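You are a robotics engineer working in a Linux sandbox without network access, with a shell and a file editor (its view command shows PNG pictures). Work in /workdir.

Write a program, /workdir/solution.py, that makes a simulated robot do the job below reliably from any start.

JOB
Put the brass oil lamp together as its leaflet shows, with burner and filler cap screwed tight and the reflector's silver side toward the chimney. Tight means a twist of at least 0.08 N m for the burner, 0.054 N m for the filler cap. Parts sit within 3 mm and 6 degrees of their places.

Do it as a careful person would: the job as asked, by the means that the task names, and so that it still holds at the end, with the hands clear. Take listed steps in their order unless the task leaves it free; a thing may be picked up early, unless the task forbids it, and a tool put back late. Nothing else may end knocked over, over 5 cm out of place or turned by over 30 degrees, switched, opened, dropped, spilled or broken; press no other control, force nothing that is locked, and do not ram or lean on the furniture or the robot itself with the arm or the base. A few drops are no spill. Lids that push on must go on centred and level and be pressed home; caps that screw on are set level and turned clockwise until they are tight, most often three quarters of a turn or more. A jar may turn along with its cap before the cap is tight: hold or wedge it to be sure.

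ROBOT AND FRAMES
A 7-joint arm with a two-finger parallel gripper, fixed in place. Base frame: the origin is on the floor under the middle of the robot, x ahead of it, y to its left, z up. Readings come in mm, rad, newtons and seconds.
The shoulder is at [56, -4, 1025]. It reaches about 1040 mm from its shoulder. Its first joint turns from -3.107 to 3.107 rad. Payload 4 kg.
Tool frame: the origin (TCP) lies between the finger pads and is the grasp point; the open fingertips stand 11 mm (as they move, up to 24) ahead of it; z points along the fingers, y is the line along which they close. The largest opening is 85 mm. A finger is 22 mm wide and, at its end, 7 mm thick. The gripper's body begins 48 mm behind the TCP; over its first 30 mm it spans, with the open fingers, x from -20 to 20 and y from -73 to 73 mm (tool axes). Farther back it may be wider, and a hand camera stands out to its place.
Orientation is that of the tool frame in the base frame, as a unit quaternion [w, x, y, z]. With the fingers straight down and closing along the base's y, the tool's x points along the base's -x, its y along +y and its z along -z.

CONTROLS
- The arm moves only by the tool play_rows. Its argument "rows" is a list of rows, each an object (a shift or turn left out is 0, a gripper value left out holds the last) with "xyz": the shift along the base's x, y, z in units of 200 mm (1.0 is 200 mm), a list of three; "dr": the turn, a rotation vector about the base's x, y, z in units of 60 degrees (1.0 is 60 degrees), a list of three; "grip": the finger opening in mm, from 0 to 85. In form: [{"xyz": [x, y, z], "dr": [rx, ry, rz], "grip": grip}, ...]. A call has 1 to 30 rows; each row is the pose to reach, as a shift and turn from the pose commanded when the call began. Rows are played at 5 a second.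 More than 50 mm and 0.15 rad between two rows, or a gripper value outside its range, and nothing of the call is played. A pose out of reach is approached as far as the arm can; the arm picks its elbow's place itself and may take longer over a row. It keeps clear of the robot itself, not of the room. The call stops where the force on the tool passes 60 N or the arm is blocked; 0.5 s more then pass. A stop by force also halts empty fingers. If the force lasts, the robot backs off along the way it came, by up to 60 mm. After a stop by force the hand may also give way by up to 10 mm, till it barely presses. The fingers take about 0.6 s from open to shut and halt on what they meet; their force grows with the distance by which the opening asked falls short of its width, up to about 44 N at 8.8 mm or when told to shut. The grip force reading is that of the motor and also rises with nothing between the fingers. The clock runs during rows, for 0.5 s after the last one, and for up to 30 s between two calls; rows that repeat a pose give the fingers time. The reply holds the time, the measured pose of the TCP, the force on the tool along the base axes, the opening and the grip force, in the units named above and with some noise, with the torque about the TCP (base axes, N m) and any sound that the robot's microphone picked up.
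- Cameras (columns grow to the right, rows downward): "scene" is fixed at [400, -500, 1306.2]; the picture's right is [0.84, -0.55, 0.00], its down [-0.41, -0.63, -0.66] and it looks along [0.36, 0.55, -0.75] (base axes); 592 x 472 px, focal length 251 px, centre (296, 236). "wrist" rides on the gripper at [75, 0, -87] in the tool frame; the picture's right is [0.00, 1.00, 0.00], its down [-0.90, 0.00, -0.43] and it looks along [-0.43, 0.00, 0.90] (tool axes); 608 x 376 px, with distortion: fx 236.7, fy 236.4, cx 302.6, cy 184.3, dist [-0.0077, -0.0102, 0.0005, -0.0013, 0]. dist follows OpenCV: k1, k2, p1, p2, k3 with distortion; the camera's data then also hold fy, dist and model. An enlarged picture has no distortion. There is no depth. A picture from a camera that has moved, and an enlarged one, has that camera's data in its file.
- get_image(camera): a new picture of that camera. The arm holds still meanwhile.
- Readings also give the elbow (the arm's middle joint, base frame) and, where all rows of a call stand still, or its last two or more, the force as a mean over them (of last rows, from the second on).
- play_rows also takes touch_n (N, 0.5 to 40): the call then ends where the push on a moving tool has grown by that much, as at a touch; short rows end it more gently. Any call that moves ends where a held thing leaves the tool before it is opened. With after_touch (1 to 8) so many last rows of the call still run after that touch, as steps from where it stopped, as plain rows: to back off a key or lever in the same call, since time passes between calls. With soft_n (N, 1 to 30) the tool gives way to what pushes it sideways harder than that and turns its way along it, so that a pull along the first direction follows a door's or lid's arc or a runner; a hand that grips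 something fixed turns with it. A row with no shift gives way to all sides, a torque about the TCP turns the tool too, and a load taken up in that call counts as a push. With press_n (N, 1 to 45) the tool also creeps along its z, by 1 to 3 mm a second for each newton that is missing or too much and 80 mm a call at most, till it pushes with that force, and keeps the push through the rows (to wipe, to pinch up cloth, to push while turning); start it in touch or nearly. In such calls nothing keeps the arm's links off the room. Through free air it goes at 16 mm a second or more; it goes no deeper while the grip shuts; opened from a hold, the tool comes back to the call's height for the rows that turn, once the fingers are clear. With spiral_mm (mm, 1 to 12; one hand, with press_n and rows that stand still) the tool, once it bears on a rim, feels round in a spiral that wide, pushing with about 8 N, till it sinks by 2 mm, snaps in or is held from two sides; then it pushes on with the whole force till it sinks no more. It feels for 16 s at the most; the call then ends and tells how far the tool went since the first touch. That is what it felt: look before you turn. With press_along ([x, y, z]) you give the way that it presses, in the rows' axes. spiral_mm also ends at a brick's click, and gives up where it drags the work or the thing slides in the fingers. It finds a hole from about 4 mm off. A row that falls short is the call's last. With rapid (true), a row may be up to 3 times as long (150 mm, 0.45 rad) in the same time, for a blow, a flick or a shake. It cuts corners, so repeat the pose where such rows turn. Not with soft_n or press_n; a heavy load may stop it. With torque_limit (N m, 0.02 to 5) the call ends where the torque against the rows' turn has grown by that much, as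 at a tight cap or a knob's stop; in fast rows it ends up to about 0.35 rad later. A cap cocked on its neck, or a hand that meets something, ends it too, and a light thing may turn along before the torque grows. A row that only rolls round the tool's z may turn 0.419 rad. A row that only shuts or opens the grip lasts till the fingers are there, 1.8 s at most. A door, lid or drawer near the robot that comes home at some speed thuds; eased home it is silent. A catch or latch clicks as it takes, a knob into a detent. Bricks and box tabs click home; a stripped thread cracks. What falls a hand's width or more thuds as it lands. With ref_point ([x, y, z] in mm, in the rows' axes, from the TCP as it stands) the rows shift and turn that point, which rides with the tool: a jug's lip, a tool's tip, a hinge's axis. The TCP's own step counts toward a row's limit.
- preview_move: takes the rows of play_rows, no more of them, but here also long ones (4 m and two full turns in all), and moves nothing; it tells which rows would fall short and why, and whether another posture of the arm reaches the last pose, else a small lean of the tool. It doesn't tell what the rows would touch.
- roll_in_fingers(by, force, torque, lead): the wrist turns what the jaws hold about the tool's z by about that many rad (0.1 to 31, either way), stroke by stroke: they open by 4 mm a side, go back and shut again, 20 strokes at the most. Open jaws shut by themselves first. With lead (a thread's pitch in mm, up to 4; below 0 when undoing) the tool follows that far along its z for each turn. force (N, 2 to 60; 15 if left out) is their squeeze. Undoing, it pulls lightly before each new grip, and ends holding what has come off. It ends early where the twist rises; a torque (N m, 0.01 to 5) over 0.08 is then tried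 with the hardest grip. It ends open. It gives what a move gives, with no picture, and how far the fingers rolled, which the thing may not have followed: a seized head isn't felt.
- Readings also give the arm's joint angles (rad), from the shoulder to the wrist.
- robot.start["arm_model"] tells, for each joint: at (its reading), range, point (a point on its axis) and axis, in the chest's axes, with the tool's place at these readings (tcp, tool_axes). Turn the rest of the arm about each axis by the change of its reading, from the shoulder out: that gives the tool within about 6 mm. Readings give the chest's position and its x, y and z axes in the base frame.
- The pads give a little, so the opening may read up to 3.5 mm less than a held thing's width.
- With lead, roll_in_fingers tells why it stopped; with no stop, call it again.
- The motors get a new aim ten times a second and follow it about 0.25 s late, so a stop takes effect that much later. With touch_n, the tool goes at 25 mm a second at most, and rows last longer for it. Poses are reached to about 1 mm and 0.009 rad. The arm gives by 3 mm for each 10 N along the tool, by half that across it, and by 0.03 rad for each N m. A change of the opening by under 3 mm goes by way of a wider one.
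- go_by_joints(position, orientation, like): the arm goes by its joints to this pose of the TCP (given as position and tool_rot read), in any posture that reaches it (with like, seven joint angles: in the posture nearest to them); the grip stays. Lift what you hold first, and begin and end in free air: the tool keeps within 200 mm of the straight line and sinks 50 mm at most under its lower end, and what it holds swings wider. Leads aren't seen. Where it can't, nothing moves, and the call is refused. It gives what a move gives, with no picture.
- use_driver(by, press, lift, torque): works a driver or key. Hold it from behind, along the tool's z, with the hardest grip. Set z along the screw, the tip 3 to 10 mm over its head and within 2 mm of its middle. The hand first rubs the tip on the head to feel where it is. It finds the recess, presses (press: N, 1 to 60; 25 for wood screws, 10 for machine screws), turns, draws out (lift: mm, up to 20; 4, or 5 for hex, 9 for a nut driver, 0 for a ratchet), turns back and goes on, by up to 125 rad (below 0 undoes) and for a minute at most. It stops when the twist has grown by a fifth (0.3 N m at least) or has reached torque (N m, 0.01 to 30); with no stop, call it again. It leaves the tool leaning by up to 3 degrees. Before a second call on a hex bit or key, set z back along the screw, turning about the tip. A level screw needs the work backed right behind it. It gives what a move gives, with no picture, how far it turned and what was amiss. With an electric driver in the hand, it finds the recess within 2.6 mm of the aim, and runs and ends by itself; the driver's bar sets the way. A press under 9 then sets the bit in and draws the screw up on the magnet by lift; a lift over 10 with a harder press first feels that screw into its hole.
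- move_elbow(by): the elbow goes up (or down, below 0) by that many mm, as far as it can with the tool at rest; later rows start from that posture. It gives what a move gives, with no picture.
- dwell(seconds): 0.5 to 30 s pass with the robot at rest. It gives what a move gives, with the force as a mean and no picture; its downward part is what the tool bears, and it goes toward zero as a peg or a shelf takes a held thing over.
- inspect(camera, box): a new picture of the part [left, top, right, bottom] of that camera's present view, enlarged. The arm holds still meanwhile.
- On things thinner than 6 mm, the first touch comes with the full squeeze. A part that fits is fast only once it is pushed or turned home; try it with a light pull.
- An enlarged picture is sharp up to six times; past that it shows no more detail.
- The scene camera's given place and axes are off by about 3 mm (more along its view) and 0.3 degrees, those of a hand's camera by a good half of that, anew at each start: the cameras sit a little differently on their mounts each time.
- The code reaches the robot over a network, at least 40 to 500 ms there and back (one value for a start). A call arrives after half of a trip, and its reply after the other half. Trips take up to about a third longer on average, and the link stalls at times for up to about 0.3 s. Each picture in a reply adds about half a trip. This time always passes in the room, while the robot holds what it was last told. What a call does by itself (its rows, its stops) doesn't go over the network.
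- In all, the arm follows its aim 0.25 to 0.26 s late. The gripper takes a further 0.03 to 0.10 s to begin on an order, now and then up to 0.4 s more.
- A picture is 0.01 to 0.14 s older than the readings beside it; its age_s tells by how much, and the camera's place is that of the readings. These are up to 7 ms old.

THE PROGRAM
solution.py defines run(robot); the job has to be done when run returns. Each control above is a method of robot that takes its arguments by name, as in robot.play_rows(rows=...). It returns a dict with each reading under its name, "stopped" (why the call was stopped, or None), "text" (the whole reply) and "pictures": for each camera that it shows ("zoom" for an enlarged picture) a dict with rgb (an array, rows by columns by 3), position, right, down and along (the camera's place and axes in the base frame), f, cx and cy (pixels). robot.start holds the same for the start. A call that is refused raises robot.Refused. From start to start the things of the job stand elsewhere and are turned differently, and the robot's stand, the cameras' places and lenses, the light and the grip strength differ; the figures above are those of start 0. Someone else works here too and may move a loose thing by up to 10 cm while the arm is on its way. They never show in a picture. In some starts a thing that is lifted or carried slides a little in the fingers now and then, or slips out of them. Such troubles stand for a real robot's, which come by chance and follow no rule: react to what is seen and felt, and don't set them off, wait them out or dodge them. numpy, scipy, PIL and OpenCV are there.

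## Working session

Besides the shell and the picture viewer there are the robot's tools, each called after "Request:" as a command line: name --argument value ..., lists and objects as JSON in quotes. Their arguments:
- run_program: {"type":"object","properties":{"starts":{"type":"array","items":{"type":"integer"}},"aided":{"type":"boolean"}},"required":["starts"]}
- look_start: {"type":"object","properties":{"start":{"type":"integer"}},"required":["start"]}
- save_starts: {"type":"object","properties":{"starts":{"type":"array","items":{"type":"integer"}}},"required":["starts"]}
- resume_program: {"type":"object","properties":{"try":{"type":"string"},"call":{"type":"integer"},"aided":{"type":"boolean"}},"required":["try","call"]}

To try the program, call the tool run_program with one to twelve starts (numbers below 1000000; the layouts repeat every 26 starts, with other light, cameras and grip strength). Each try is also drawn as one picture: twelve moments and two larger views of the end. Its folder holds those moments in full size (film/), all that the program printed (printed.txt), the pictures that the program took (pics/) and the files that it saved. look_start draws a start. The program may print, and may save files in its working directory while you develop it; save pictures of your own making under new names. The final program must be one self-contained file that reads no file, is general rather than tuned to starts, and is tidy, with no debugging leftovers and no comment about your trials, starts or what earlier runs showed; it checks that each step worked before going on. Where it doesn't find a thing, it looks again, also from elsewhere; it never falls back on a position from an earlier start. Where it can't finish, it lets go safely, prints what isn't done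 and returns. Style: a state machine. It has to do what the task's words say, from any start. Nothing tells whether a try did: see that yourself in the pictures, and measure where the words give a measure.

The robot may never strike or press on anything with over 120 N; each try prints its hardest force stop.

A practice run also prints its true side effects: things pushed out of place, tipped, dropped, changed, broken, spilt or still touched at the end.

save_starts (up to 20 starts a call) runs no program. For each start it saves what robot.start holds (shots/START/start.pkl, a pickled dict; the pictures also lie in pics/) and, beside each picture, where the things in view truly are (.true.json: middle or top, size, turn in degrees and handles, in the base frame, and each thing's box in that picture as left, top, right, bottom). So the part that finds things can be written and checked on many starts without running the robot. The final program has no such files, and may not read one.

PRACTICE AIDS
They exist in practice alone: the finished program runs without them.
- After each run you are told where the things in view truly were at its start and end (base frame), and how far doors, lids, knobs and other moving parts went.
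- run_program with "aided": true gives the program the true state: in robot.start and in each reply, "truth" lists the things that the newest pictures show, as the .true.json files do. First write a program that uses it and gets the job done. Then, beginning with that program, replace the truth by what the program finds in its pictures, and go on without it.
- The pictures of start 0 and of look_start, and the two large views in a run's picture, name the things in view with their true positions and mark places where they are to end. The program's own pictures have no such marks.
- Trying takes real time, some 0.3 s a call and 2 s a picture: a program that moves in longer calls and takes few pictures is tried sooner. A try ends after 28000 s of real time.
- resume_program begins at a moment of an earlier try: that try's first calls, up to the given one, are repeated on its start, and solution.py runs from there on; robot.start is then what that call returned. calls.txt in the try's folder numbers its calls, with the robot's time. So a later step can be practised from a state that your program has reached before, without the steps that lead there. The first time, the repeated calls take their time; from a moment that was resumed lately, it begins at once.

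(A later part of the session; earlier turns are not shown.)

```bash
cd /workdir; ls; wc -l src/*; cat build.sh; diff -r src keep/src_035
```

```text
__pycache__
build.sh
dev
keep
m.png
m2.png
mont.py
pics
runs
shots
show.sh
solution.py
src
start0
  151 src/p1_geom.py
  139 src/p2_plan.py
  185 src/p3_arm.py
  278 src/p4_sight.py
  221 src/p5_find.py
  186 src/p6_eyes.py
  195 src/p7_grasp.py
  337 src/p8_job.py
 1692 total
#!/bin/bash
cd /workdir
if [ "$1" = final ]; then cat src/p[1-9]*.py > solution.py; else cat src/p[1-9]*.py dev/log.py dev/log2.py > solution.py; fi
python -m py_compile solution.py && wc -l solution.py
diff -r src/p4_sight.py keep/src_035/p4_sight.py
79c79
<     "cap": [Lathe([(12.25, 0), (12.25, 12.4), (10.9, 15.1)], [(10.9, 15.1), (12.25, 0), (8.1, 0)])],
---
>     "cap": [Lathe([(12.25, 0), (12.25, 12.4), (10.9, 15.1)], [(10.9, 15.1)])],
81c81
<                      [(27, 44), (25.5, 44), (9.05, 45), (6.85, 45), (12, 0)])],
---
>                      [(27, 44), (25.5, 44), (9.05, 45), (6.85, 45)])],
83,84c83
<     "dome": [Lathe([(18.55, 0), (18.55, 21.1), (16.95, 27), (13.25, 32), (9.4, 34)],
<                    [(7.75, 33.3), (9.4, 34), (18.55, 0), (16.3, 0)])],
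---
>     "dome": [Lathe([(18.55, 0), (18.55, 21.1), (16.95, 27), (13.25, 32), (9.4, 34)], [(7.75, 33.3), (9.4, 34)])],
86c85
<                        (18.15, 125), (17.95, 165.4)], [(16.4, 165.4), (22.7, 0)])],
---
>                        (18.15, 125), (17.95, 165.4)], [(16.4, 165.4)])],
```

```bash
cd /workdir; cat src/p4_sight.py
```

```text
# ----------------------------------------------------------------------------- shapes as a camera sees them

def unit(vectors):
    return vectors / np.maximum(np.linalg.norm(vectors, axis=-1, keepdims=True), 1e-9)


def marks(length, spacing):
    """Evenly spread fractions of a line."""
    count = max(1, int(round(length / spacing)))
    return (np.arange(count) + 0.5) / count


class Lathe:
    """A turned shape: its outer (radius, height) from the foot up, and the circles that show as rims."""

    def __init__(self, profile, rims=(), frame=np.eye(4)):
        self.profile, self.rims, self.frame = np.array(profile, float), list(rims), frame

    def edges(self, eye, spacing):
        """Points on the rims and on the outline seen from `eye`, with the edge's direction there."""
        steps = np.diff(np.vstack([[0, self.profile[0, 1]], self.profile, [0, self.profile[-1, 1]]]), axis=0)
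        facing = unit(np.c_[steps[:, 1], -steps[:, 0]])
        away, bearing = np.hypot(*eye[:2]), np.arctan2(eye[1], eye[0])
        points, tangents = [], []
        corners = [tuple(corner) for corner in self.profile]
        for k, (radius, z) in enumerate(corners + [rim for rim in self.rims if rim not in corners]):
            angles = 2 * np.pi * marks(2 * np.pi * radius, spacing)
            angles = angles[np.abs(np.sin(angles - bearing)) * away < 0.93 * np.hypot(away, eye[2] - z)]
            if (radius, z) not in self.rims:
                below, above = facing[k:k + 2] @ [away * np.cos(angles - bearing) - radius, 0 * angles + eye[2] - z]
                angles = angles[below * above < 0]
            points.append(np.c_[radius * np.cos(angles), radius * np.sin(angles), 0 * angles + z])
            tangents.append(np.c_[-np.sin(angles), np.cos(angles), 0 * angles])
        for (radius, z), step, (outward, upward) in zip(self.profile, steps[1:-1], facing[1:-1]):
            cosine = (radius * outward - upward * (eye[2] - z)) / max(outward * away, 1e-9)
            for angle in bearing + np.arccos(cosine) * np.array([-1, 1]) if abs(cosine) < 1 else ():
                line = step[0] * toward(angle) + step[1] * UP
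                along = marks(np.linalg.norm(np.cross(line, unit(eye - z * UP))), spacing)[:, None]
                points.append(radius * toward(angle) + z * UP + along * line)
                tangents.append(line + 0 * along)
        return np.vstack(points), np.vstack(tangents)

    def contains(self, points):
        radius = np.interp(points[..., 2], self.profile[:, 1], self.profile[:, 0], left=0, right=0)
        return (np.hypot(points[..., 0], points[..., 1]) < radius - 0.3) & (points[..., 2] < self.profile[-1, 1] - 0.2)


class Slab:
    """A box, or with no height a rectangle drawn on a face."""

    def __init__(self, frame, half):
        self.frame, self.half = frame, half

    def edges(self, eye, spacing):
        points, tangents = [], []
        for axis in np.flatnonzero(self.half):
            line = np.eye(3)[axis]
            along = (2 * marks(2 * self.half[axis], spacing)[:, None] - 1) * (self.half[axis] - 0.4)
            for signs in {tuple(np.insert(pair, axis, 0) * (self.half > 0)) for pair in itertools.product((-1, 1), (-1, 1))}:
                if not self.half[2] or (signs * eye > self.half).any():
                    points.append(signs * self.half + along * line)
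                    tangents.append(line + 0 * along)
        return np.vstack(points), np.vstack(tangents)

    def contains(self, points):
        return (np.abs(points) < self.half - 0.3).all(-1)


def ring(radius, height, at=(0, 0, 0)):
    return Lathe([(radius, height)], [(radius, height)], pose(at))


SHAPES = {
    "base": [Lathe([(57, 0), (57, 5.4), (51.6, 11), (59.7, 17.3), (59.7, 44.1), (59.15, 46), (54, 50), (45, 53.5),
                    (30, 56), (16.1, 57.5), (16.1, 65.5)], [(12.25, 65.5)]),
             ring(6.1, 64.4, FILLER), Slab(*brick(21.4, 11.8, 54, 74, SOCKET)), Slab(*brick(13.2, 3.8, 74, 74, SOCKET))],
    "cap": [Lathe([(12.25, 0), (12.25, 12.4), (10.9, 15.1)], [(10.9, 15.1), (12.25, 0), (8.1, 0)])],
    "burner": [Lathe([(12, 0), (12, 9), (16, 9.01), (16, 12), (20, 17), (20, 22), (27, 26.7), (27, 44)],
                     [(27, 44), (25.5, 44), (9.05, 45), (6.85, 45), (12, 0)])],
    "wick": [Lathe([(4.6, 0), (5.55, 1), (5.55, 30.2), (5.3, 30.21), (5.3, 46), (4.5, 47.1)], [(5.4, 30.2), (4.5, 47.1)])],
    "dome": [Lathe([(18.55, 0), (18.55, 21.1), (16.95, 27), (13.25, 32), (9.4, 34)],
                   [(7.75, 33.3), (9.4, 34), (18.55, 0), (16.3, 0)])],
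    "chimney": [Lathe([(22.7, 0), (22.7, 16), (26.4, 28), (28.2, 40), (28, 52), (25.3, 66), (21.8, 82), (18.9, 98),
                       (18.15, 125), (17.95, 165.4)], [(16.4, 165.4), (22.7, 0)])],
    "reflector": [Lathe([(6, 1.4), (20, 2.4), (32, 4.8), (42, 6.6), (42, 7.75)], [(42, 6.6), (42, 7.75)],
                        pose([0, 0, 75.4], rot(x=np.pi / 2))),
                  Slab(*brick(16.7, 2.65, 17, 76.3)), Slab(*brick(12, 2.65, 0, 17))],
    "block": [Slab(*brick(80, 180, 0, 22))],
}


def shapes_at(name, frame):
    shapes = [copy.copy(shape) for shape in SHAPES[name]]
    for shape in shapes:
        shape.frame = frame @ shape.frame
    return shapes


def outline(shapes, frame, eye, spacing):
    """The visible edge points of a thing, each with the direction across both the edge and the line of sight."""
    points, tangents = [], []
    for shape in shapes:
        own = frame @ shape.frame
        found, along = shape.edges(apply(inv(own), eye), spacing)
        points.append(apply(own, found))
        tangents.append(along @ own[:3, :3].T)
    points, tangents = np.vstack(points), np.vstack(tangents)
    sight = unit(eye - points)
    rays = points[:, None] + sight[:, None] * np.geomspace(1, 120, 40)[:, None]
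    hidden = np.any([shape.contains(apply(inv(frame @ shape.frame), rays)).any(1) for shape in shapes], 0)
    return points[~hidden], unit(np.cross(tangents, sight))[~hidden]


def screened(points, eye, solids):
    """Which points lie behind one of the solids."""
    hidden, sight = np.zeros(len(points), bool), unit(eye - points)
    for frame, half in solids:
        size = np.linalg.norm(half)
        nearest = ((frame[:3, 3] - points) * sight).sum(1)
        near = np.flatnonzero(~hidden & (np.linalg.norm(points + nearest[:, None] * sight - frame[:3, 3], axis=1) < size))
        if len(near):
            lengths = np.maximum(nearest[near, None] + np.linspace(-size, size, 30), 2)
            hidden[near] = (distance_to(frame, half, points[near, None] + lengths[..., None] * sight[near, None]) < 0).any(1)
    return hidden


# ----------------------------------------------------------------------------- pictures

FAINT_EDGE = 0.008


class Picture:
    """An undistorted picture from the hand's camera, with the solids that were in the way."""

    def __init__(self, data, tool, mount, screens=()):
        self.tool, self.mount, self.screens = tool, mount, list(screens)
        self.f, self.centre = float(data["f"]), np.array([data["cx"], data["cy"]], float)
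        raw = np.asarray(data["rgb"], np.float32)
        self.size = np.array(raw.shape[1::-1])
        self.rgb, self.tone = (cv2.GaussianBlur(layers, (0, 0), 0.8) for layers in (raw, np.log(raw + 20)))
        self.fields = {}

    @property
    def camera(self):
        return self.tool @ self.mount

    @property
    def eye(self):
        return self.camera[:3, 3]

    def past(self, solids):
        """The same picture, with more solids in the way."""
        other = copy.copy(self)
        other.screens = self.screens + list(solids)
        return other

    def project(self, points):
        """Pixels (whole numbers at their middles) and depths."""
        local = apply(inv(self.camera), points)
        depth = np.maximum(local[..., 2], 1e-3)
        return self.f * local[..., :2] / depth[..., None] + self.centre - 0.5, depth

    def shows(self, pixels, border=2):
        return ((pixels > border) & (pixels < self.size - 1 - border)).all(-1)

    def colours(self, points):
        pixels, _ = self.project(points)
        seen = self.shows(pixels)
        columns, rows = np.round(pixels[seen]).astype(int).T
        return self.rgb[rows, columns], seen

    def edges_of(self, shapes, frame, spacing):
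        points, normals = outline(shapes, frame, self.eye, spacing)
        free = ~screened(points, self.eye, self.screens)
        return points[free], normals[free]

    def field(self, blur):
        """Edge directions as doubled angles: length 1 on a clean edge, near 0 on grain or plain ground."""
        octave = int(np.clip(np.round(2 * np.log2(blur)), 0, 8))
        if octave not in self.fields:
            blur = 2 ** (octave / 2)
            tone = cv2.GaussianBlur(self.tone, (0, 0), 0.6 * blur)
            slope = (cv2.Sobel(tone, -1, 1, 0) + 1j * cv2.Sobel(tone, -1, 0, 1)) * blur / 8
            doubled = (slope ** 2).sum(-1) / ((np.abs(slope) ** 2).sum(-1) + FAINT_EDGE ** 2)
            self.fields[octave] = doubled.astype(np.complex64)
        return self.fields[octave]

    def edge_offsets(self, pixels, across, reach):
        """Distance in pixels to the best edge across each point, and that edge's strength."""
        steps = np.arange(-np.ceil(reach) - 1, np.ceil(reach) + 1.1, 0.5)
        along = across[:, ::-1] * [1, -1]
        strip = 0
        for aside in (-2, 0, 2):
            grid = ((pixels + aside * along)[:, None] + steps[:, None] * across[:, None]).astype(np.float32)
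            strip = strip + cv2.remap(self.tone, grid[..., 0], grid[..., 1], cv2.INTER_CUBIC, borderMode=cv2.BORDER_REPLICATE) / 3
        slope, steps = np.linalg.norm(strip[:, 2:] - strip[:, :-2], axis=-1), steps[1:-1]
        before, middle, after = slope[:, :-2], slope[:, 1:-1], slope[:, 2:]
        merit = np.where((middle >= before) & (middle > after), middle, 0) * np.exp(-(steps[1:-1] / reach) ** 2)
        best = np.arange(len(pixels)), merit.argmax(1)
        bend = np.minimum(before[best] - 2 * middle[best] + after[best], -1e-9)
        offsets = steps[1:-1][best[1]] + np.clip(0.25 * (before[best] - after[best]) / bend, -0.5, 0.5)
        return offsets, np.where(merit[best] > 0, middle[best], 0)


def agreement(shapes, frame, shifts, pictures, tolerance, spacing):
    """How well the pictures show a thing's edges (0 to 1) at each shift of its pose."""
    total, count, most = np.zeros(len(shifts)), np.zeros(len(shifts)), 1
    for picture in pictures:
        middle, depth = picture.project(frame[:3, 3])
        if not picture.shows(middle, -picture.f * (np.abs(shifts).max() + 90) / depth) or depth < 30:
            continue
        points, normals = picture.edges_of(shapes, frame, spacing)
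        turn = picture.camera[:3, :3].astype(np.float32)
        local, moves = (points - picture.eye).astype(np.float32) @ turn, shifts.astype(np.float32) @ turn
        scale = picture.f / np.maximum(local[:, 2] + moves[:, 2:], 1)
        columns, rows = ((local[:, k] + moves[:, k:k + 1]) * scale + np.float32(picture.centre[k]) for k in (0, 1))
        seen = (columns > 2) & (columns < picture.size[0] - 2) & (rows > 2) & (rows < picture.size[1] - 2)
        index = np.where(seen, rows.astype(np.int32) * picture.size[0] + columns.astype(np.int32), 0)
        across = normals @ turn
        wanted = np.exp(-2j * np.arctan2(across[:, 1], across[:, 0])).astype(np.complex64)
        total += ((picture.field(tolerance * picture.f / depth).take(index) * seen) @ wanted).real
        count += seen.sum(1)
        most = max(most, len(points))
    return total / (np.maximum(count, 0.7 * most) + 0.15 * most)


def residuals(shapes, frame, picture, reach, spacing):
    """Edge points with their normals, pixels per mm, offsets (pixels) and weights."""
    points, normals = picture.edges_of(shapes, frame, spacing)
    pixels, depth = picture.project(points)
    seen = picture.shows(pixels, 4)
    if seen.sum() < 5:
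        return None
    points, normals, pixels, depth = points[seen], normals[seen], pixels[seen], depth[seen]
    across = (normals @ picture.camera[:3, :3])[:, :2]
    gain = picture.f / depth / np.linalg.norm(across, axis=1)
    window = max(2.0, reach * np.median(gain))
    offsets, strength = picture.edge_offsets(pixels, unit(across), window)
    weights = strength ** 2 / (strength ** 2 + (2 * FAINT_EDGE) ** 2) / (1 + (offsets / (0.3 * window)) ** 2) ** 2
    return points, normals, gain, offsets, weights


def turned(frame, turn, about=(0, 0, 0)):
    """A pose turned by a rotation vector about one of its own points."""
    pivot = apply(frame, about)
    return pose(pivot, rot(*turn)) @ shifted(frame, -pivot)


def moved(frame, twist, axes=np.eye(3), about=(0, 0, 0)):
    """A pose after a small shift and turn, both given in `axes`."""
    return shifted(turned(frame, axes @ twist[3:], about), axes @ twist[:3])


def fit(shapes, frame, pictures, slack, axes=np.eye(3), spacing=1.5, reach=2.5, about=(0, 0, 0), mount_slack=(0,) * 6):
    """Draws a pose onto the edges in the pictures, as far as the slack of each shift and turn allows.

    With some mount_slack, the place of the camera on its mount is corrected along with it.
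    """
    slack, gone = np.r_[slack, mount_slack], np.zeros(12)
    for window in reach * np.array([1, 1, 0.7, 0.5, 0.35, 0.25, 0.25]):
        matrix, vector = np.eye(12), -gone
        for picture in pictures:
            found = residuals(shapes, frame, picture, window, spacing)
            if found:
                points, normals, gain, offsets, weights = found
                turn = picture.camera[:3, :3]
                rows = np.c_[normals @ axes, np.cross(points - apply(frame, about), normals) @ axes,
                             -normals @ turn, -np.cross(points - picture.eye, normals) @ turn] * gain[:, None] * slack
                matrix += rows.T @ (rows * weights[:, None])
                vector += rows.T @ (weights * offsets)
        step = np.linalg.solve(matrix, vector)
        gone += step
        frame = moved(frame, (step * slack)[:6], axes, about)
        if any(mount_slack):
            pictures[0].mount[:] = pictures[0].mount @ moved(np.eye(4), (step * slack)[6:])
    return frame
```

```bash
cd /workdir; cat src/p5_find.py
```

```text
# ----------------------------------------------------------------------------- finding things

SPACING = {"base": 4.0, "block": 6.0, "cap": 1.5, "burner": 2.5, "wick": 1.2, "dome": 1.8, "reflector": 3.0, "chimney": 4.0}

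# The likeness at which a thing is taken as found, and that at which no other way of resting is tried.
LIKELY = {"base": 0.5, "block": 0.5, "cap": 0.52, "burner": 0.46, "wick": 0.45, "dome": 0.42, "reflector": 0.45, "chimney": 0.4}
SURE = {"base": 0.5, "block": 0.5, "cap": 0.66, "burner": 0.74, "wick": 0.55, "dome": 0.5, "reflector": 0.5, "chimney": 0.47}

# The tilts at which a thing can rest on the table: standing, and on its side.
STANDING = ("base", "block", "cap", "burner", "dome", "chimney")
LYING = {"cap": 90 * DEG, "burner": 60.7 * DEG, "wick": 90 * DEG, "dome": 90 * DEG, "chimney": 95.2 * DEG}


def grid(reach, step, axes=((1, 0, 0), (0, 1, 0))):
    line = np.arange(-round(reach / step), round(reach / step) + 1) * step
    return np.array(list(itertools.product(line, repeat=len(axes)))) @ np.array(axes, float)


def middle_of(name):
    return (PART_POINTS[name].min(0) + PART_POINTS[name].max(0)) / 2


def best_match(shapes, frames, shifts, pictures, tolerance, spacing, doubts=0.0):
    scores = np.array([agreement(shapes, frame, shifts, pictures, tolerance, spacing) for frame in frames])
    scores -= np.reshape(doubts, (-1, 1))
    which, shift = np.unravel_index(scores.argmax(), scores.shape)
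    return shifted(frames[which], shifts[shift])


def is_brass(tint):
    return tint[..., 1] - tint[..., 2] > 0.55


def is_dark_wood(tint):
    return (tint[..., 0] - tint[..., 1] > 0.12) & (tint[..., 1] < -0.25) & ~is_brass(tint)


def is_grey(tint):
    return np.ptp(tint, axis=-1) < 0.3


def is_green(tint):
    return (tint[..., 1] - tint[..., 0] > 0.04) & (tint[..., 1] < -0.3)


def is_table(tint):
    return (np.abs(np.diff(tint)) < [0.07, 0.14]).all(-1) & (np.abs(tint[..., 1] + 0.15) < 0.45)


COLOUR = {"base": is_brass, "cap": is_brass, "burner": is_brass, "block": is_dark_wood, "dome": is_grey, "chimney": is_grey}


def tint_of(rgb, ground):
    """Colours as logarithms, relative to the table's."""
    return np.log((rgb + 4) / (ground + 4))


def share(test, points, pictures, ground):
    """The share of the points in view whose colour passes a test."""
    passed = np.concatenate([test(tint_of(picture.colours(points[~screened(points, picture.eye, picture.screens)])[0], ground))
                             for picture in pictures])
    return passed.mean() if len(passed) else 0.0


def sides_agree(frame, pictures, ground):
    """The share of the reflector's disc that looks green from behind and not green from the front."""
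    disc, shares = apply(frame, DISC_MIDDLE + grid(21, 7, [(1, 0, 0), (0, 0, 1)])), []
    for picture in pictures:
        behind = unit(picture.eye - disc.mean(0)) @ frame[:3, 1]
        if abs(behind) > 0.12 and picture.shows(picture.project(disc)[0]).all():
            green = share(is_green, disc, [picture], ground)
            shares.append(green if behind > 0 else 1 - green)
    return np.mean(shares) if shares else 1.0


def edge_likeness(name, shapes, frame, pictures):
    return agreement(shapes, frame, np.zeros((1, 3)), pictures, 0.6, SPACING[name] / 2)[0]


def likeness(name, shapes, frame, pictures, ground):
    """How well edges and colour bear out a pose, from 0 to 1."""
    score = edge_likeness(name, shapes, frame, pictures)
    if name in COLOUR:
        inner = middle_of(name) + 0.7 * (PART_POINTS[name] - middle_of(name))
        score *= min(1.0, share(COLOUR[name], apply(frame, inner), pictures, ground) / 0.6)
    if name == "reflector":
        score *= min(1.0, sides_agree(frame, pictures, ground) / 0.6)
    return score


def refine(name, shapes, frame, pictures, reach, swing=8 * DEG):
    """The pose of a resting thing, from a guess that is up to `reach` and `swing` off."""
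    symmetric = name in ROUND and abs(frame[2, 2]) > 0.98
    yaws = [0] if symmetric else np.linspace(-swing, swing, 2 * int(np.ceil(swing / (3 * DEG))) + 1)
    step = max(1.0, reach / 12)
    frames = [turned(frame, yaw * UP, middle_of(name)) for yaw in yaws]
    frame = best_match(shapes, frames, grid(reach, step), pictures, step, SPACING[name], 0.2 * np.abs(yaws))
    lying = abs(frame[2, 2]) < 0.98
    slack = [2, 2, 0.2 * lying, 0.02 * (name == "reflector"), 0.02 * lying, 0 if symmetric else 0.05]
    return fit(shapes, frame, pictures, slack, rot(z=yaw_of(frame)), SPACING[name] / 2, 1.5 * step)


def refine_propped(name, frame, pictures):
    """The pose of a round part that leans on something, from a rough guess."""
    shapes, middle = SHAPES[name], middle_of(name)
    frames = [turned(frame, frame[:3, :3] @ turn, middle) for turn in grid(8 * DEG, 4 * DEG)]
    frame = best_match(shapes, frames, grid(4, 1.4, np.eye(3)), pictures, 1.0, SPACING[name])
    frame = fit(shapes, frame, pictures, [2, 2, 2, 0.05, 0.05, 0], frame[:3, :3], SPACING[name] / 2, 2.0, middle)
    return pose(frame[:3, 3], rot(z=np.arctan2(frame[1, 2], frame[0, 2])) @ rot(y=tilt_of(frame)))


def resting(name, tilt, yaw, table):
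    """The pose of a thing that rests on the table at some tilt."""
    lowest = min(z * np.cos(tilt) - radius * np.sin(tilt) for radius, z in SHAPES[name][0].profile) if tilt else 0
    return pose([0, 0, table - lowest], rot(z=yaw) @ rot(y=tilt))


def of_its_colour(name, points, pictures, ground):
    """Which points have the thing's colour in a fair part of the pictures that show them."""
    passed, shown = np.zeros((2, len(points)))
    spread = 32 if name == "base" else 5
    for picture, aside in itertools.product(pictures, grid(spread, spread) if name in COLOUR else ()):
        colours, seen = picture.colours(points + aside)
        passed[seen] += COLOUR[name](tint_of(colours, ground))
        shown += seen
    return passed >= 0.35 * shown


def hunt(name, rests, places, pictures, ground):
    """Yields likely poses of a thing, the best first: one of `rests`, moved to one of the places."""
    middles = np.c_[places, np.full(len(places), np.mean([apply(rest, middle_of(name))[2] for rest in rests]))]
    places = places[of_its_colour(name, middles, pictures, ground)]
    patches, patch_of = np.unique(np.round(places / 100) * 100, axis=0, return_inverse=True)
    scores = np.zeros((len(rests), len(places)))
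    rests = [shifted(rest, apply(rest, middle_of(name)) * [-1, -1, 0]) for rest in rests]
    for (k, patch), (j, rest) in itertools.product(enumerate(patches), enumerate(rests)):
        chosen = patch_of.ravel() == k
        shifts = np.pad(places[chosen] - patch, ((0, 0), (0, 1)))
        scores[j, chosen] = agreement(SHAPES[name][:1], shifted(rest, [*patch, 0]), shifts, pictures, 2.0, 1.5 * SPACING[name])
    best = scores.max(0)
    while len(best) and best.max() > 0.15:
        k = best.argmax()
        yield shifted(rests[scores[:, k].argmax()], [*places[k], 0])
        best[np.linalg.norm(places - places[k], axis=1) < 10] = 0


class TableMap:
    """The table from above: its colour, its outline, what covers it besides the lamp's parts, and what borders it."""

    LOW, HIGH, CELL = np.array([300.0, -640.0]), np.array([920.0, 380.0]), 3.0
    CLUTTER_HEIGHT = 26.0
    LEAFLET_HEIGHT, LEAFLET_LEAN = 270.0, 27 * DEG
    COUNTER = span_box(245, 1200, 33, 1000, 0, 295)  # from the table's near left corner
    COVERS = {"base": 30, "block": 15, "burner": 5, "cap": 3}

    def __init__(self, pictures, height):
        lines = [np.arange(low, high, self.CELL) for low, high in zip(self.LOW, self.HIGH)]
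        self.points = np.stack(np.meshgrid(*lines, [height], indexing="ij"), -1)[:, :, 0]
        layers = [picture.colours(self.points) for picture in pictures]
        samples = np.vstack([colours for colours, _ in layers])[::17]
        trials = samples[::len(samples) // 60]
        like = max((np.abs(tint_of(samples, trial)).max(1) < 0.1 for trial in trials), key=np.sum)
        self.colour = np.median(samples[like], 0)
        votes = np.zeros(self.points.shape[:2])
        for colours, seen in layers:
            votes[seen] += is_table(tint_of(colours, self.colour))
        self.bare = votes > 0.25 * sum(seen for _, seen in layers)
        patches, _ = ndimage.label(ndimage.binary_opening(self.bare, iterations=6))
        self.open = patches == np.bincount(patches[patches > 0], minlength=2).argmax()
        self.top = np.zeros(self.bare.shape, np.uint8)
        corners = cv2.boxPoints(cv2.minAreaRect(np.argwhere(self.open)[:, ::-1].astype(np.int32)))
        cv2.fillConvexPoly(self.top, corners.astype(np.int32), 1)
        before_leaflet = np.maximum.accumulate(self.open[::-1], axis=0)[::-1]
        self.top &= ndimage.grey_closing(before_leaflet, size=(1, 45))
        self.room = np.full(self.bare.shape, 100.0)
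        self.mark_borders()

    def mark_borders(self):
        """The leaflet rises from where the open table ends, and a counter stands off its left side."""
        x, y = (np.ma.array(self.points[..., axis], mask=self.top == 0) for axis in (0, 1))
        self.far_edge = ndimage.minimum_filter1d(x.max(0).filled(np.inf), 15) - 15
        self.counter = shifted(self.COUNTER[0], [x.min(), np.percentile(y.max(1).compressed(), 25), 0]), self.COUNTER[1]

    def cells(self, points):
        cells = np.round((points[..., :2] - self.LOW) / self.CELL).astype(int)
        return tuple(np.clip(cells, 0, np.array(self.bare.shape) - 1).T)

    def holds(self, points):
        return self.top[self.cells(points)].mean() > 0.7

    def places(self, name, around=None):
        """Where a thing's middle may be: near a given place, or wherever enough of the table is covered."""
        if around is not None:
            return self.points[(self.top > 0) & (np.linalg.norm((self.points - around)[..., :2], axis=-1) < 135), :2]
        covered = ndimage.distance_transform_edt(~self.open) * self.CELL
        return self.points[(self.top > 0) & (covered >= self.COVERS.get(name, 0)), :2]

    def free_spots(self, solids, near):
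        """A few roomy places on the table, well inside its edge and not far from a given place."""
        spots, inside = self.points[::10, ::10].reshape(-1, 3), ndimage.distance_transform_edt(np.pad(self.top, 1))[1:-1, 1:-1]
        room = np.min([distance_to(frame, half, spots + 20 * UP) for frame, half in solids]
                      + [self.room[self.cells(spots)], inside[self.cells(spots)] * self.CELL - 20], 0)
        merit = np.minimum(room, 90) - 0.1 * np.linalg.norm(spots - near, axis=1) - 0.2 * np.abs(np.hypot(*spots[:, :2].T) - 580)
        return spots[np.argsort(-merit)[:12]]

    def mark_clutter(self, solids):
        covered = (self.top > 0) & ~self.bare
        for height, (frame, half) in itertools.product((5, 25), solids):
            covered[covered] = distance_to(frame, half, self.points[covered] + height * UP) > 9
        covered = ndimage.binary_opening(covered, iterations=4)
        if covered.any():
            self.room = ndimage.distance_transform_edt(~ndimage.binary_dilation(covered)) * self.CELL

    def distance(self, cloud):
        """Least distance to the clutter and the borders from points whose heights count from the table."""
        cells, height = self.cells(cloud), cloud[:, 2]
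        clutter = np.hypot(self.room[cells], np.maximum(height - self.CLUTTER_HEIGHT, 0))
        leaflet = (self.far_edge[cells[1]] - cloud[:, 0]) * np.cos(self.LEAFLET_LEAN) + height * np.sin(self.LEAFLET_LEAN)
        return min(clutter.min(), np.maximum(leaflet, height - self.LEAFLET_HEIGHT).min(), distance_to(*self.counter, cloud).min())
```

```bash
cd /workdir; cat src/p6_eyes.py
```

```text
def camera_pose(data):
    return pose(data["position"], Rotation.from_matrix(np.c_[data["right"], data["down"], data["along"]]).as_matrix())


class Eyes:
    """Takes pictures and keeps the world up to date from them."""

    def __init__(self, robot, arm, world):
        self.robot, self.arm, self.world = robot, arm, world
        wrist, scene = (robot.start["pictures"][camera] for camera in ("wrist", "scene"))
        self.lenses = {"wrist": Picture(wrist, arm.tool, inv(arm.tool) @ camera_pose(wrist)),
                       "scene": Picture(scene, np.eye(4), camera_pose(scene))}

    def snap(self, points, pad=1.2, camera="wrist"):
        """An enlarged picture of the part of the view that holds these points."""
        lens, hand = self.lenses[camera], finger_solids(self.arm.gap)
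        if camera == "wrist":
            lens.tool = self.arm.tool
        else:
            hand += HAND_BODY
        whole = lens.size / 2
        pixels = np.clip(lens.project(points)[0], 0, 2 * whole)
        half = whole * np.clip((np.ptp(pixels, axis=0) / whole).max() * pad / 2, 1 / 6, 1)
        middle = np.clip((pixels.min(0) + pixels.max(0)) / 2, half, 2 * whole - half)
        reply = self.robot.inspect(camera=camera, box=np.r_[middle - half, middle + half].tolist())
        return Picture(reply["pictures"]["zoom"], lens.tool, lens.mount, [(self.arm.tool @ own, size) for own, size in hand])

    def snap_at(self, *names, pad=1.2):
        return self.snap(np.vstack([apply(self.world.poses[name], PART_POINTS[name]) for name in names]), pad)

    def snap_held(self):
        """The held part from both cameras, with room for it to have slid; the base in view places the fixed one."""
        base, shapes = self.world.poses["base"], self.shapes("base")
        points = apply(self.world.poses[self.arm.held], PART_POINTS[self.arm.held])
        near = self.snap(np.vstack([points, points - 25 * UP]), 1.25)
        far = self.snap(np.vstack([points, apply(base, PART_POINTS["base"])]), 1.25, "scene")
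        views = self.views("base", [far])
        seen = best_match(shapes, [base], grid(12, 1, far.mount[:3, :2].T), views, 1.0, 3.0)
        far.mount[:3, 3] -= (seen - base)[:3, 3]
        fit(shapes, base, views, [0] * 6, spacing=2.0, mount_slack=[1, 1, 2, 0, 0, 0])
        return [near, far] if edge_likeness("base", shapes, base, views) > 0.3 else [near]

    def snap_around(self, place, depth, width):
        return self.snap(np.array([[place[0] + x, place[1] + y, self.world.table]
                                   for x in (-depth, depth) for y in (-width, width)]), 1.0)

    def shapes(self, name):
        """A thing's shapes; the base comes with what is screwed tight on it."""
        riders = [part for part in THREADED if name == "base" and part in self.world.on_lamp]
        return SHAPES[name] + [shape for part in riders for shape in shapes_at(part, self.world.on_lamp[part])]

    def views(self, name, pictures):
        """The pictures with every opaque thing but this one marked as being in the way."""
        own = [part for part in THREADED if name == "base" and part in self.world.on_lamp]
        solids = self.world.solids(without=(name, "chimney", *own))
        return [picture.past(solids) for picture in pictures]

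    def rate(self, name, frame, pictures):
        return likeness(name, self.shapes(name), frame, self.views(name, pictures), self.world.map.colour)

    def check(self, name, pictures, reach=8.0):
        """Refines a thing's pose if the pictures show it about where it was; tells whether they do."""
        frame = refine(name, self.shapes(name), self.world.poses[name], self.views(name, pictures), reach)
        found = self.rate(name, frame, pictures) > LIKELY[name]
        if found:
            self.world.put(name, frame)
        return found

    def calibrate(self, pictures):
        """Corrects the camera's place on its mount from views of the base, and the table's height if it is far off."""
        frame, views = self.world.poses["base"], self.views("base", pictures)
        for reach, heave in ((8.0, 9), (4.0, 9), (4.0, 0), (1.5, 0)):
            if not heave and abs(frame[2, 3] - self.world.table) < 6:
                frame = shifted(frame, (self.world.table - frame[2, 3]) * UP)
            frame = fit(SHAPES["base"], frame, views, [3, 3, heave, 0, 0, 0.05], spacing=2.0, reach=reach,
                        mount_slack=[2, 2, 3, 0.004, 0.004, 0.004])
        self.world.table = frame[2, 3]
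        return frame

    def sight_held(self, pictures, taken):
        """Measures where the held part is in the fingers, given where it was when taken; returns its likeness.

        A slide or a swing must show clearly to be believed.
        """
        name, tool = self.arm.held, self.arm.tool
        shapes, views, spacing = SHAPES[name], self.views(name, pictures), SPACING[name] / 2
        axes, pads = rot(z=heading_of(tool)), apply(tool, [0, 0, tips_ahead(self.arm.gap) - 8])
        still, drops = tool @ taken, np.outer(np.arange(0, 36), -UP)
        swings, rock = name not in ("cap", "dome"), 0.03 * (name in ("wick", "reflector", "chimney"))

        def swung(*degrees):
            return [turned(still, angle * swings * DEG * axes[:, 1], apply(inv(still), pads)) for angle in degrees]

        trials = [(0, [still], drops[:1]), (0.02, [still], drops[3:]),
                  (0.1, swung(*range(-12, 13, 3)), grid(22, 1, axes.T[::2]) - 12 * UP)]
        trials += [(0.03 + 0.004 * abs(angle), swung(angle - 1, angle, angle + 1), drops) for angle in range(-12, 13, 3) if swings]
        best = -np.inf
        for doubt, frames, shifts in trials:
            frame = best_match(shapes, frames, shifts, views, 0.8, spacing)
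            slack = [1, 1, 2 * bool(doubt), rock, 0.02 * swings, 0.03 * (name not in ROUND)]
            for reach in (3.0, 2.0):
                frame = fit(shapes, frame, views, slack, axes, spacing, reach, apply(inv(frame), pads))
            rating = edge_likeness(name, shapes, frame, views) - doubt
            if rating > best:
                best, self.arm.in_hand = rating, inv(tool) @ frame
        self.world.put(name, tool @ self.arm.in_hand)
        return best

    def off_seat(self, name, pictures):
        """The pose, relative to its seat, of a part that the pictures show on or just above it; or None."""
        if not self.check("base", pictures, reach=12.0):
            return None
        base = fit(self.shapes("base"), self.world.poses["base"], self.views("base", pictures), [1, 1, 2, 0, 0, 0.02], spacing=2.0)
        shapes, views, spacing = SHAPES[name], self.views(name, pictures), SPACING[name] / 2
        seat = base @ pose(SEAT[name])
        leans = np.arange(-4, 5, 2) * DEG if name == "reflector" else [0]
        shifts = np.vstack([grid(3, 1) + height * UP for height in np.arange(-1, RIM[name] + 4)])
        frame = best_match(shapes, [seat @ pose(turn=rot(x=lean)) for lean in leans], shifts, views, 0.8, 2 * spacing)
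        rock = 0.03 * (name in ("reflector", "chimney"))
        frame = fit(shapes, frame, views, [1, 1, 2, rock, rock, 0.03 * (name not in ROUND)], spacing=spacing, reach=1.5)
        return inv(seat) @ frame if self.rate(name, frame, pictures) > LIKELY[name] else None

    # Searching

    def free_guesses(self, name, rests, places, pictures, sunk=False):
        """The few best poses on the table top that no other thing takes up."""
        free = (frame for frame in hunt(name, rests, places, pictures, self.world.map.colour)
                if self.world.map.holds(apply(frame, PART_POINTS[name]))
                and self.world.clearance([frame], PART_POINTS[name], (name, "block") if sunk else (name,)) > -4)
        guesses = list(itertools.islice(free, 3 if name in ("base", "block") else 6))
        if name != "base":
            return guesses
        spins = [pose(turn=rot(z=yaw)) for yaw in np.arange(0, 360, 4) * DEG]
        return [best_match(self.shapes(name), [frame @ spin for spin in spins], grid(2, 1), pictures, 1.5, 3.0) for frame in guesses]

    def guesses(self, name, places, pictures, fallen):
        """Batches of poses that a thing may have, the usual ones first, each with the doubt that it deserves."""
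        def refined(frames):
            return [refine(name, self.shapes(name), frame, pictures, 4) for frame in frames]

        def on_table(tilts, yaws):
            rests = [resting(name, tilt, yaw, self.world.table) for tilt in tilts for yaw in yaws]
            return refined(self.free_guesses(name, rests, places, pictures))

        ways = [np.eye(4), pose(turn=rot(z=np.pi))]
        if name in IN_BLOCK and "block" in self.world.poses:
            yield 0.0, refined(self.world.poses["block"] @ way @ pose(IN_BLOCK[name]) @ facing
                               for way in ways for facing in ways[:1 if name in ROUND else 2])
        if name in STANDING:
            yield 0.0, on_table([0], np.arange(0, 180, 6) * DEG if name == "block" else [0])
        if name in LYING:
            yield 0.03, on_table([LYING[name]], np.arange(0, 360, 12) * DEG)
        if fallen and name in ROUND:
            yield 0.03, on_table([np.pi], [0])
            rests = [shifted(resting(name, tilt, yaw, self.world.table), lift * UP)
                     for tilt in np.arange(0, 181, 15) * DEG for yaw in 2 * np.pi * marks(np.sin(tilt), 1 / 24)
                     for lift in (2, 9, 16, 23)]
            yield 0.07, [refine_propped(name, frame, pictures) for frame in self.free_guesses(name, rests, places, pictures, True)]

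    def find(self, name, pictures, around=None, fallen=False):
        """Looks for a thing anywhere on the table, or around a place; tells whether it was found."""
        if name == "base":
            for part in self.world.on_lamp:
                self.world.poses.pop(part, None)
        best, rating = None, LIKELY[name]
        for doubt, batch in self.guesses(name, self.world.map.places(name, around), self.views(name, pictures), fallen):
            for frame in batch:
                score = self.rate(name, frame, pictures) - doubt
                if score > rating:
                    best, rating = frame, score
            if rating > SURE[name] + 0.1 * fallen:
                break
        if best is not None:
            self.world.put(name, best)
        return best is not None

    def take_stock(self, pictures, fallen=None):
        """Maps the table and finds every thing that isn't on the lamp yet; one of them may lie in any way."""
        self.world.map = TableMap(pictures, self.world.table)
        self.world.poses = {}
        for name in ("base", "block", "reflector", "burner", "cap", "wick", "chimney", "dome"):
            if name not in self.world.on_lamp:
                self.find(name, pictures, fallen=name == fallen)
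        self.world.map.mark_clutter(self.world.solids())
```

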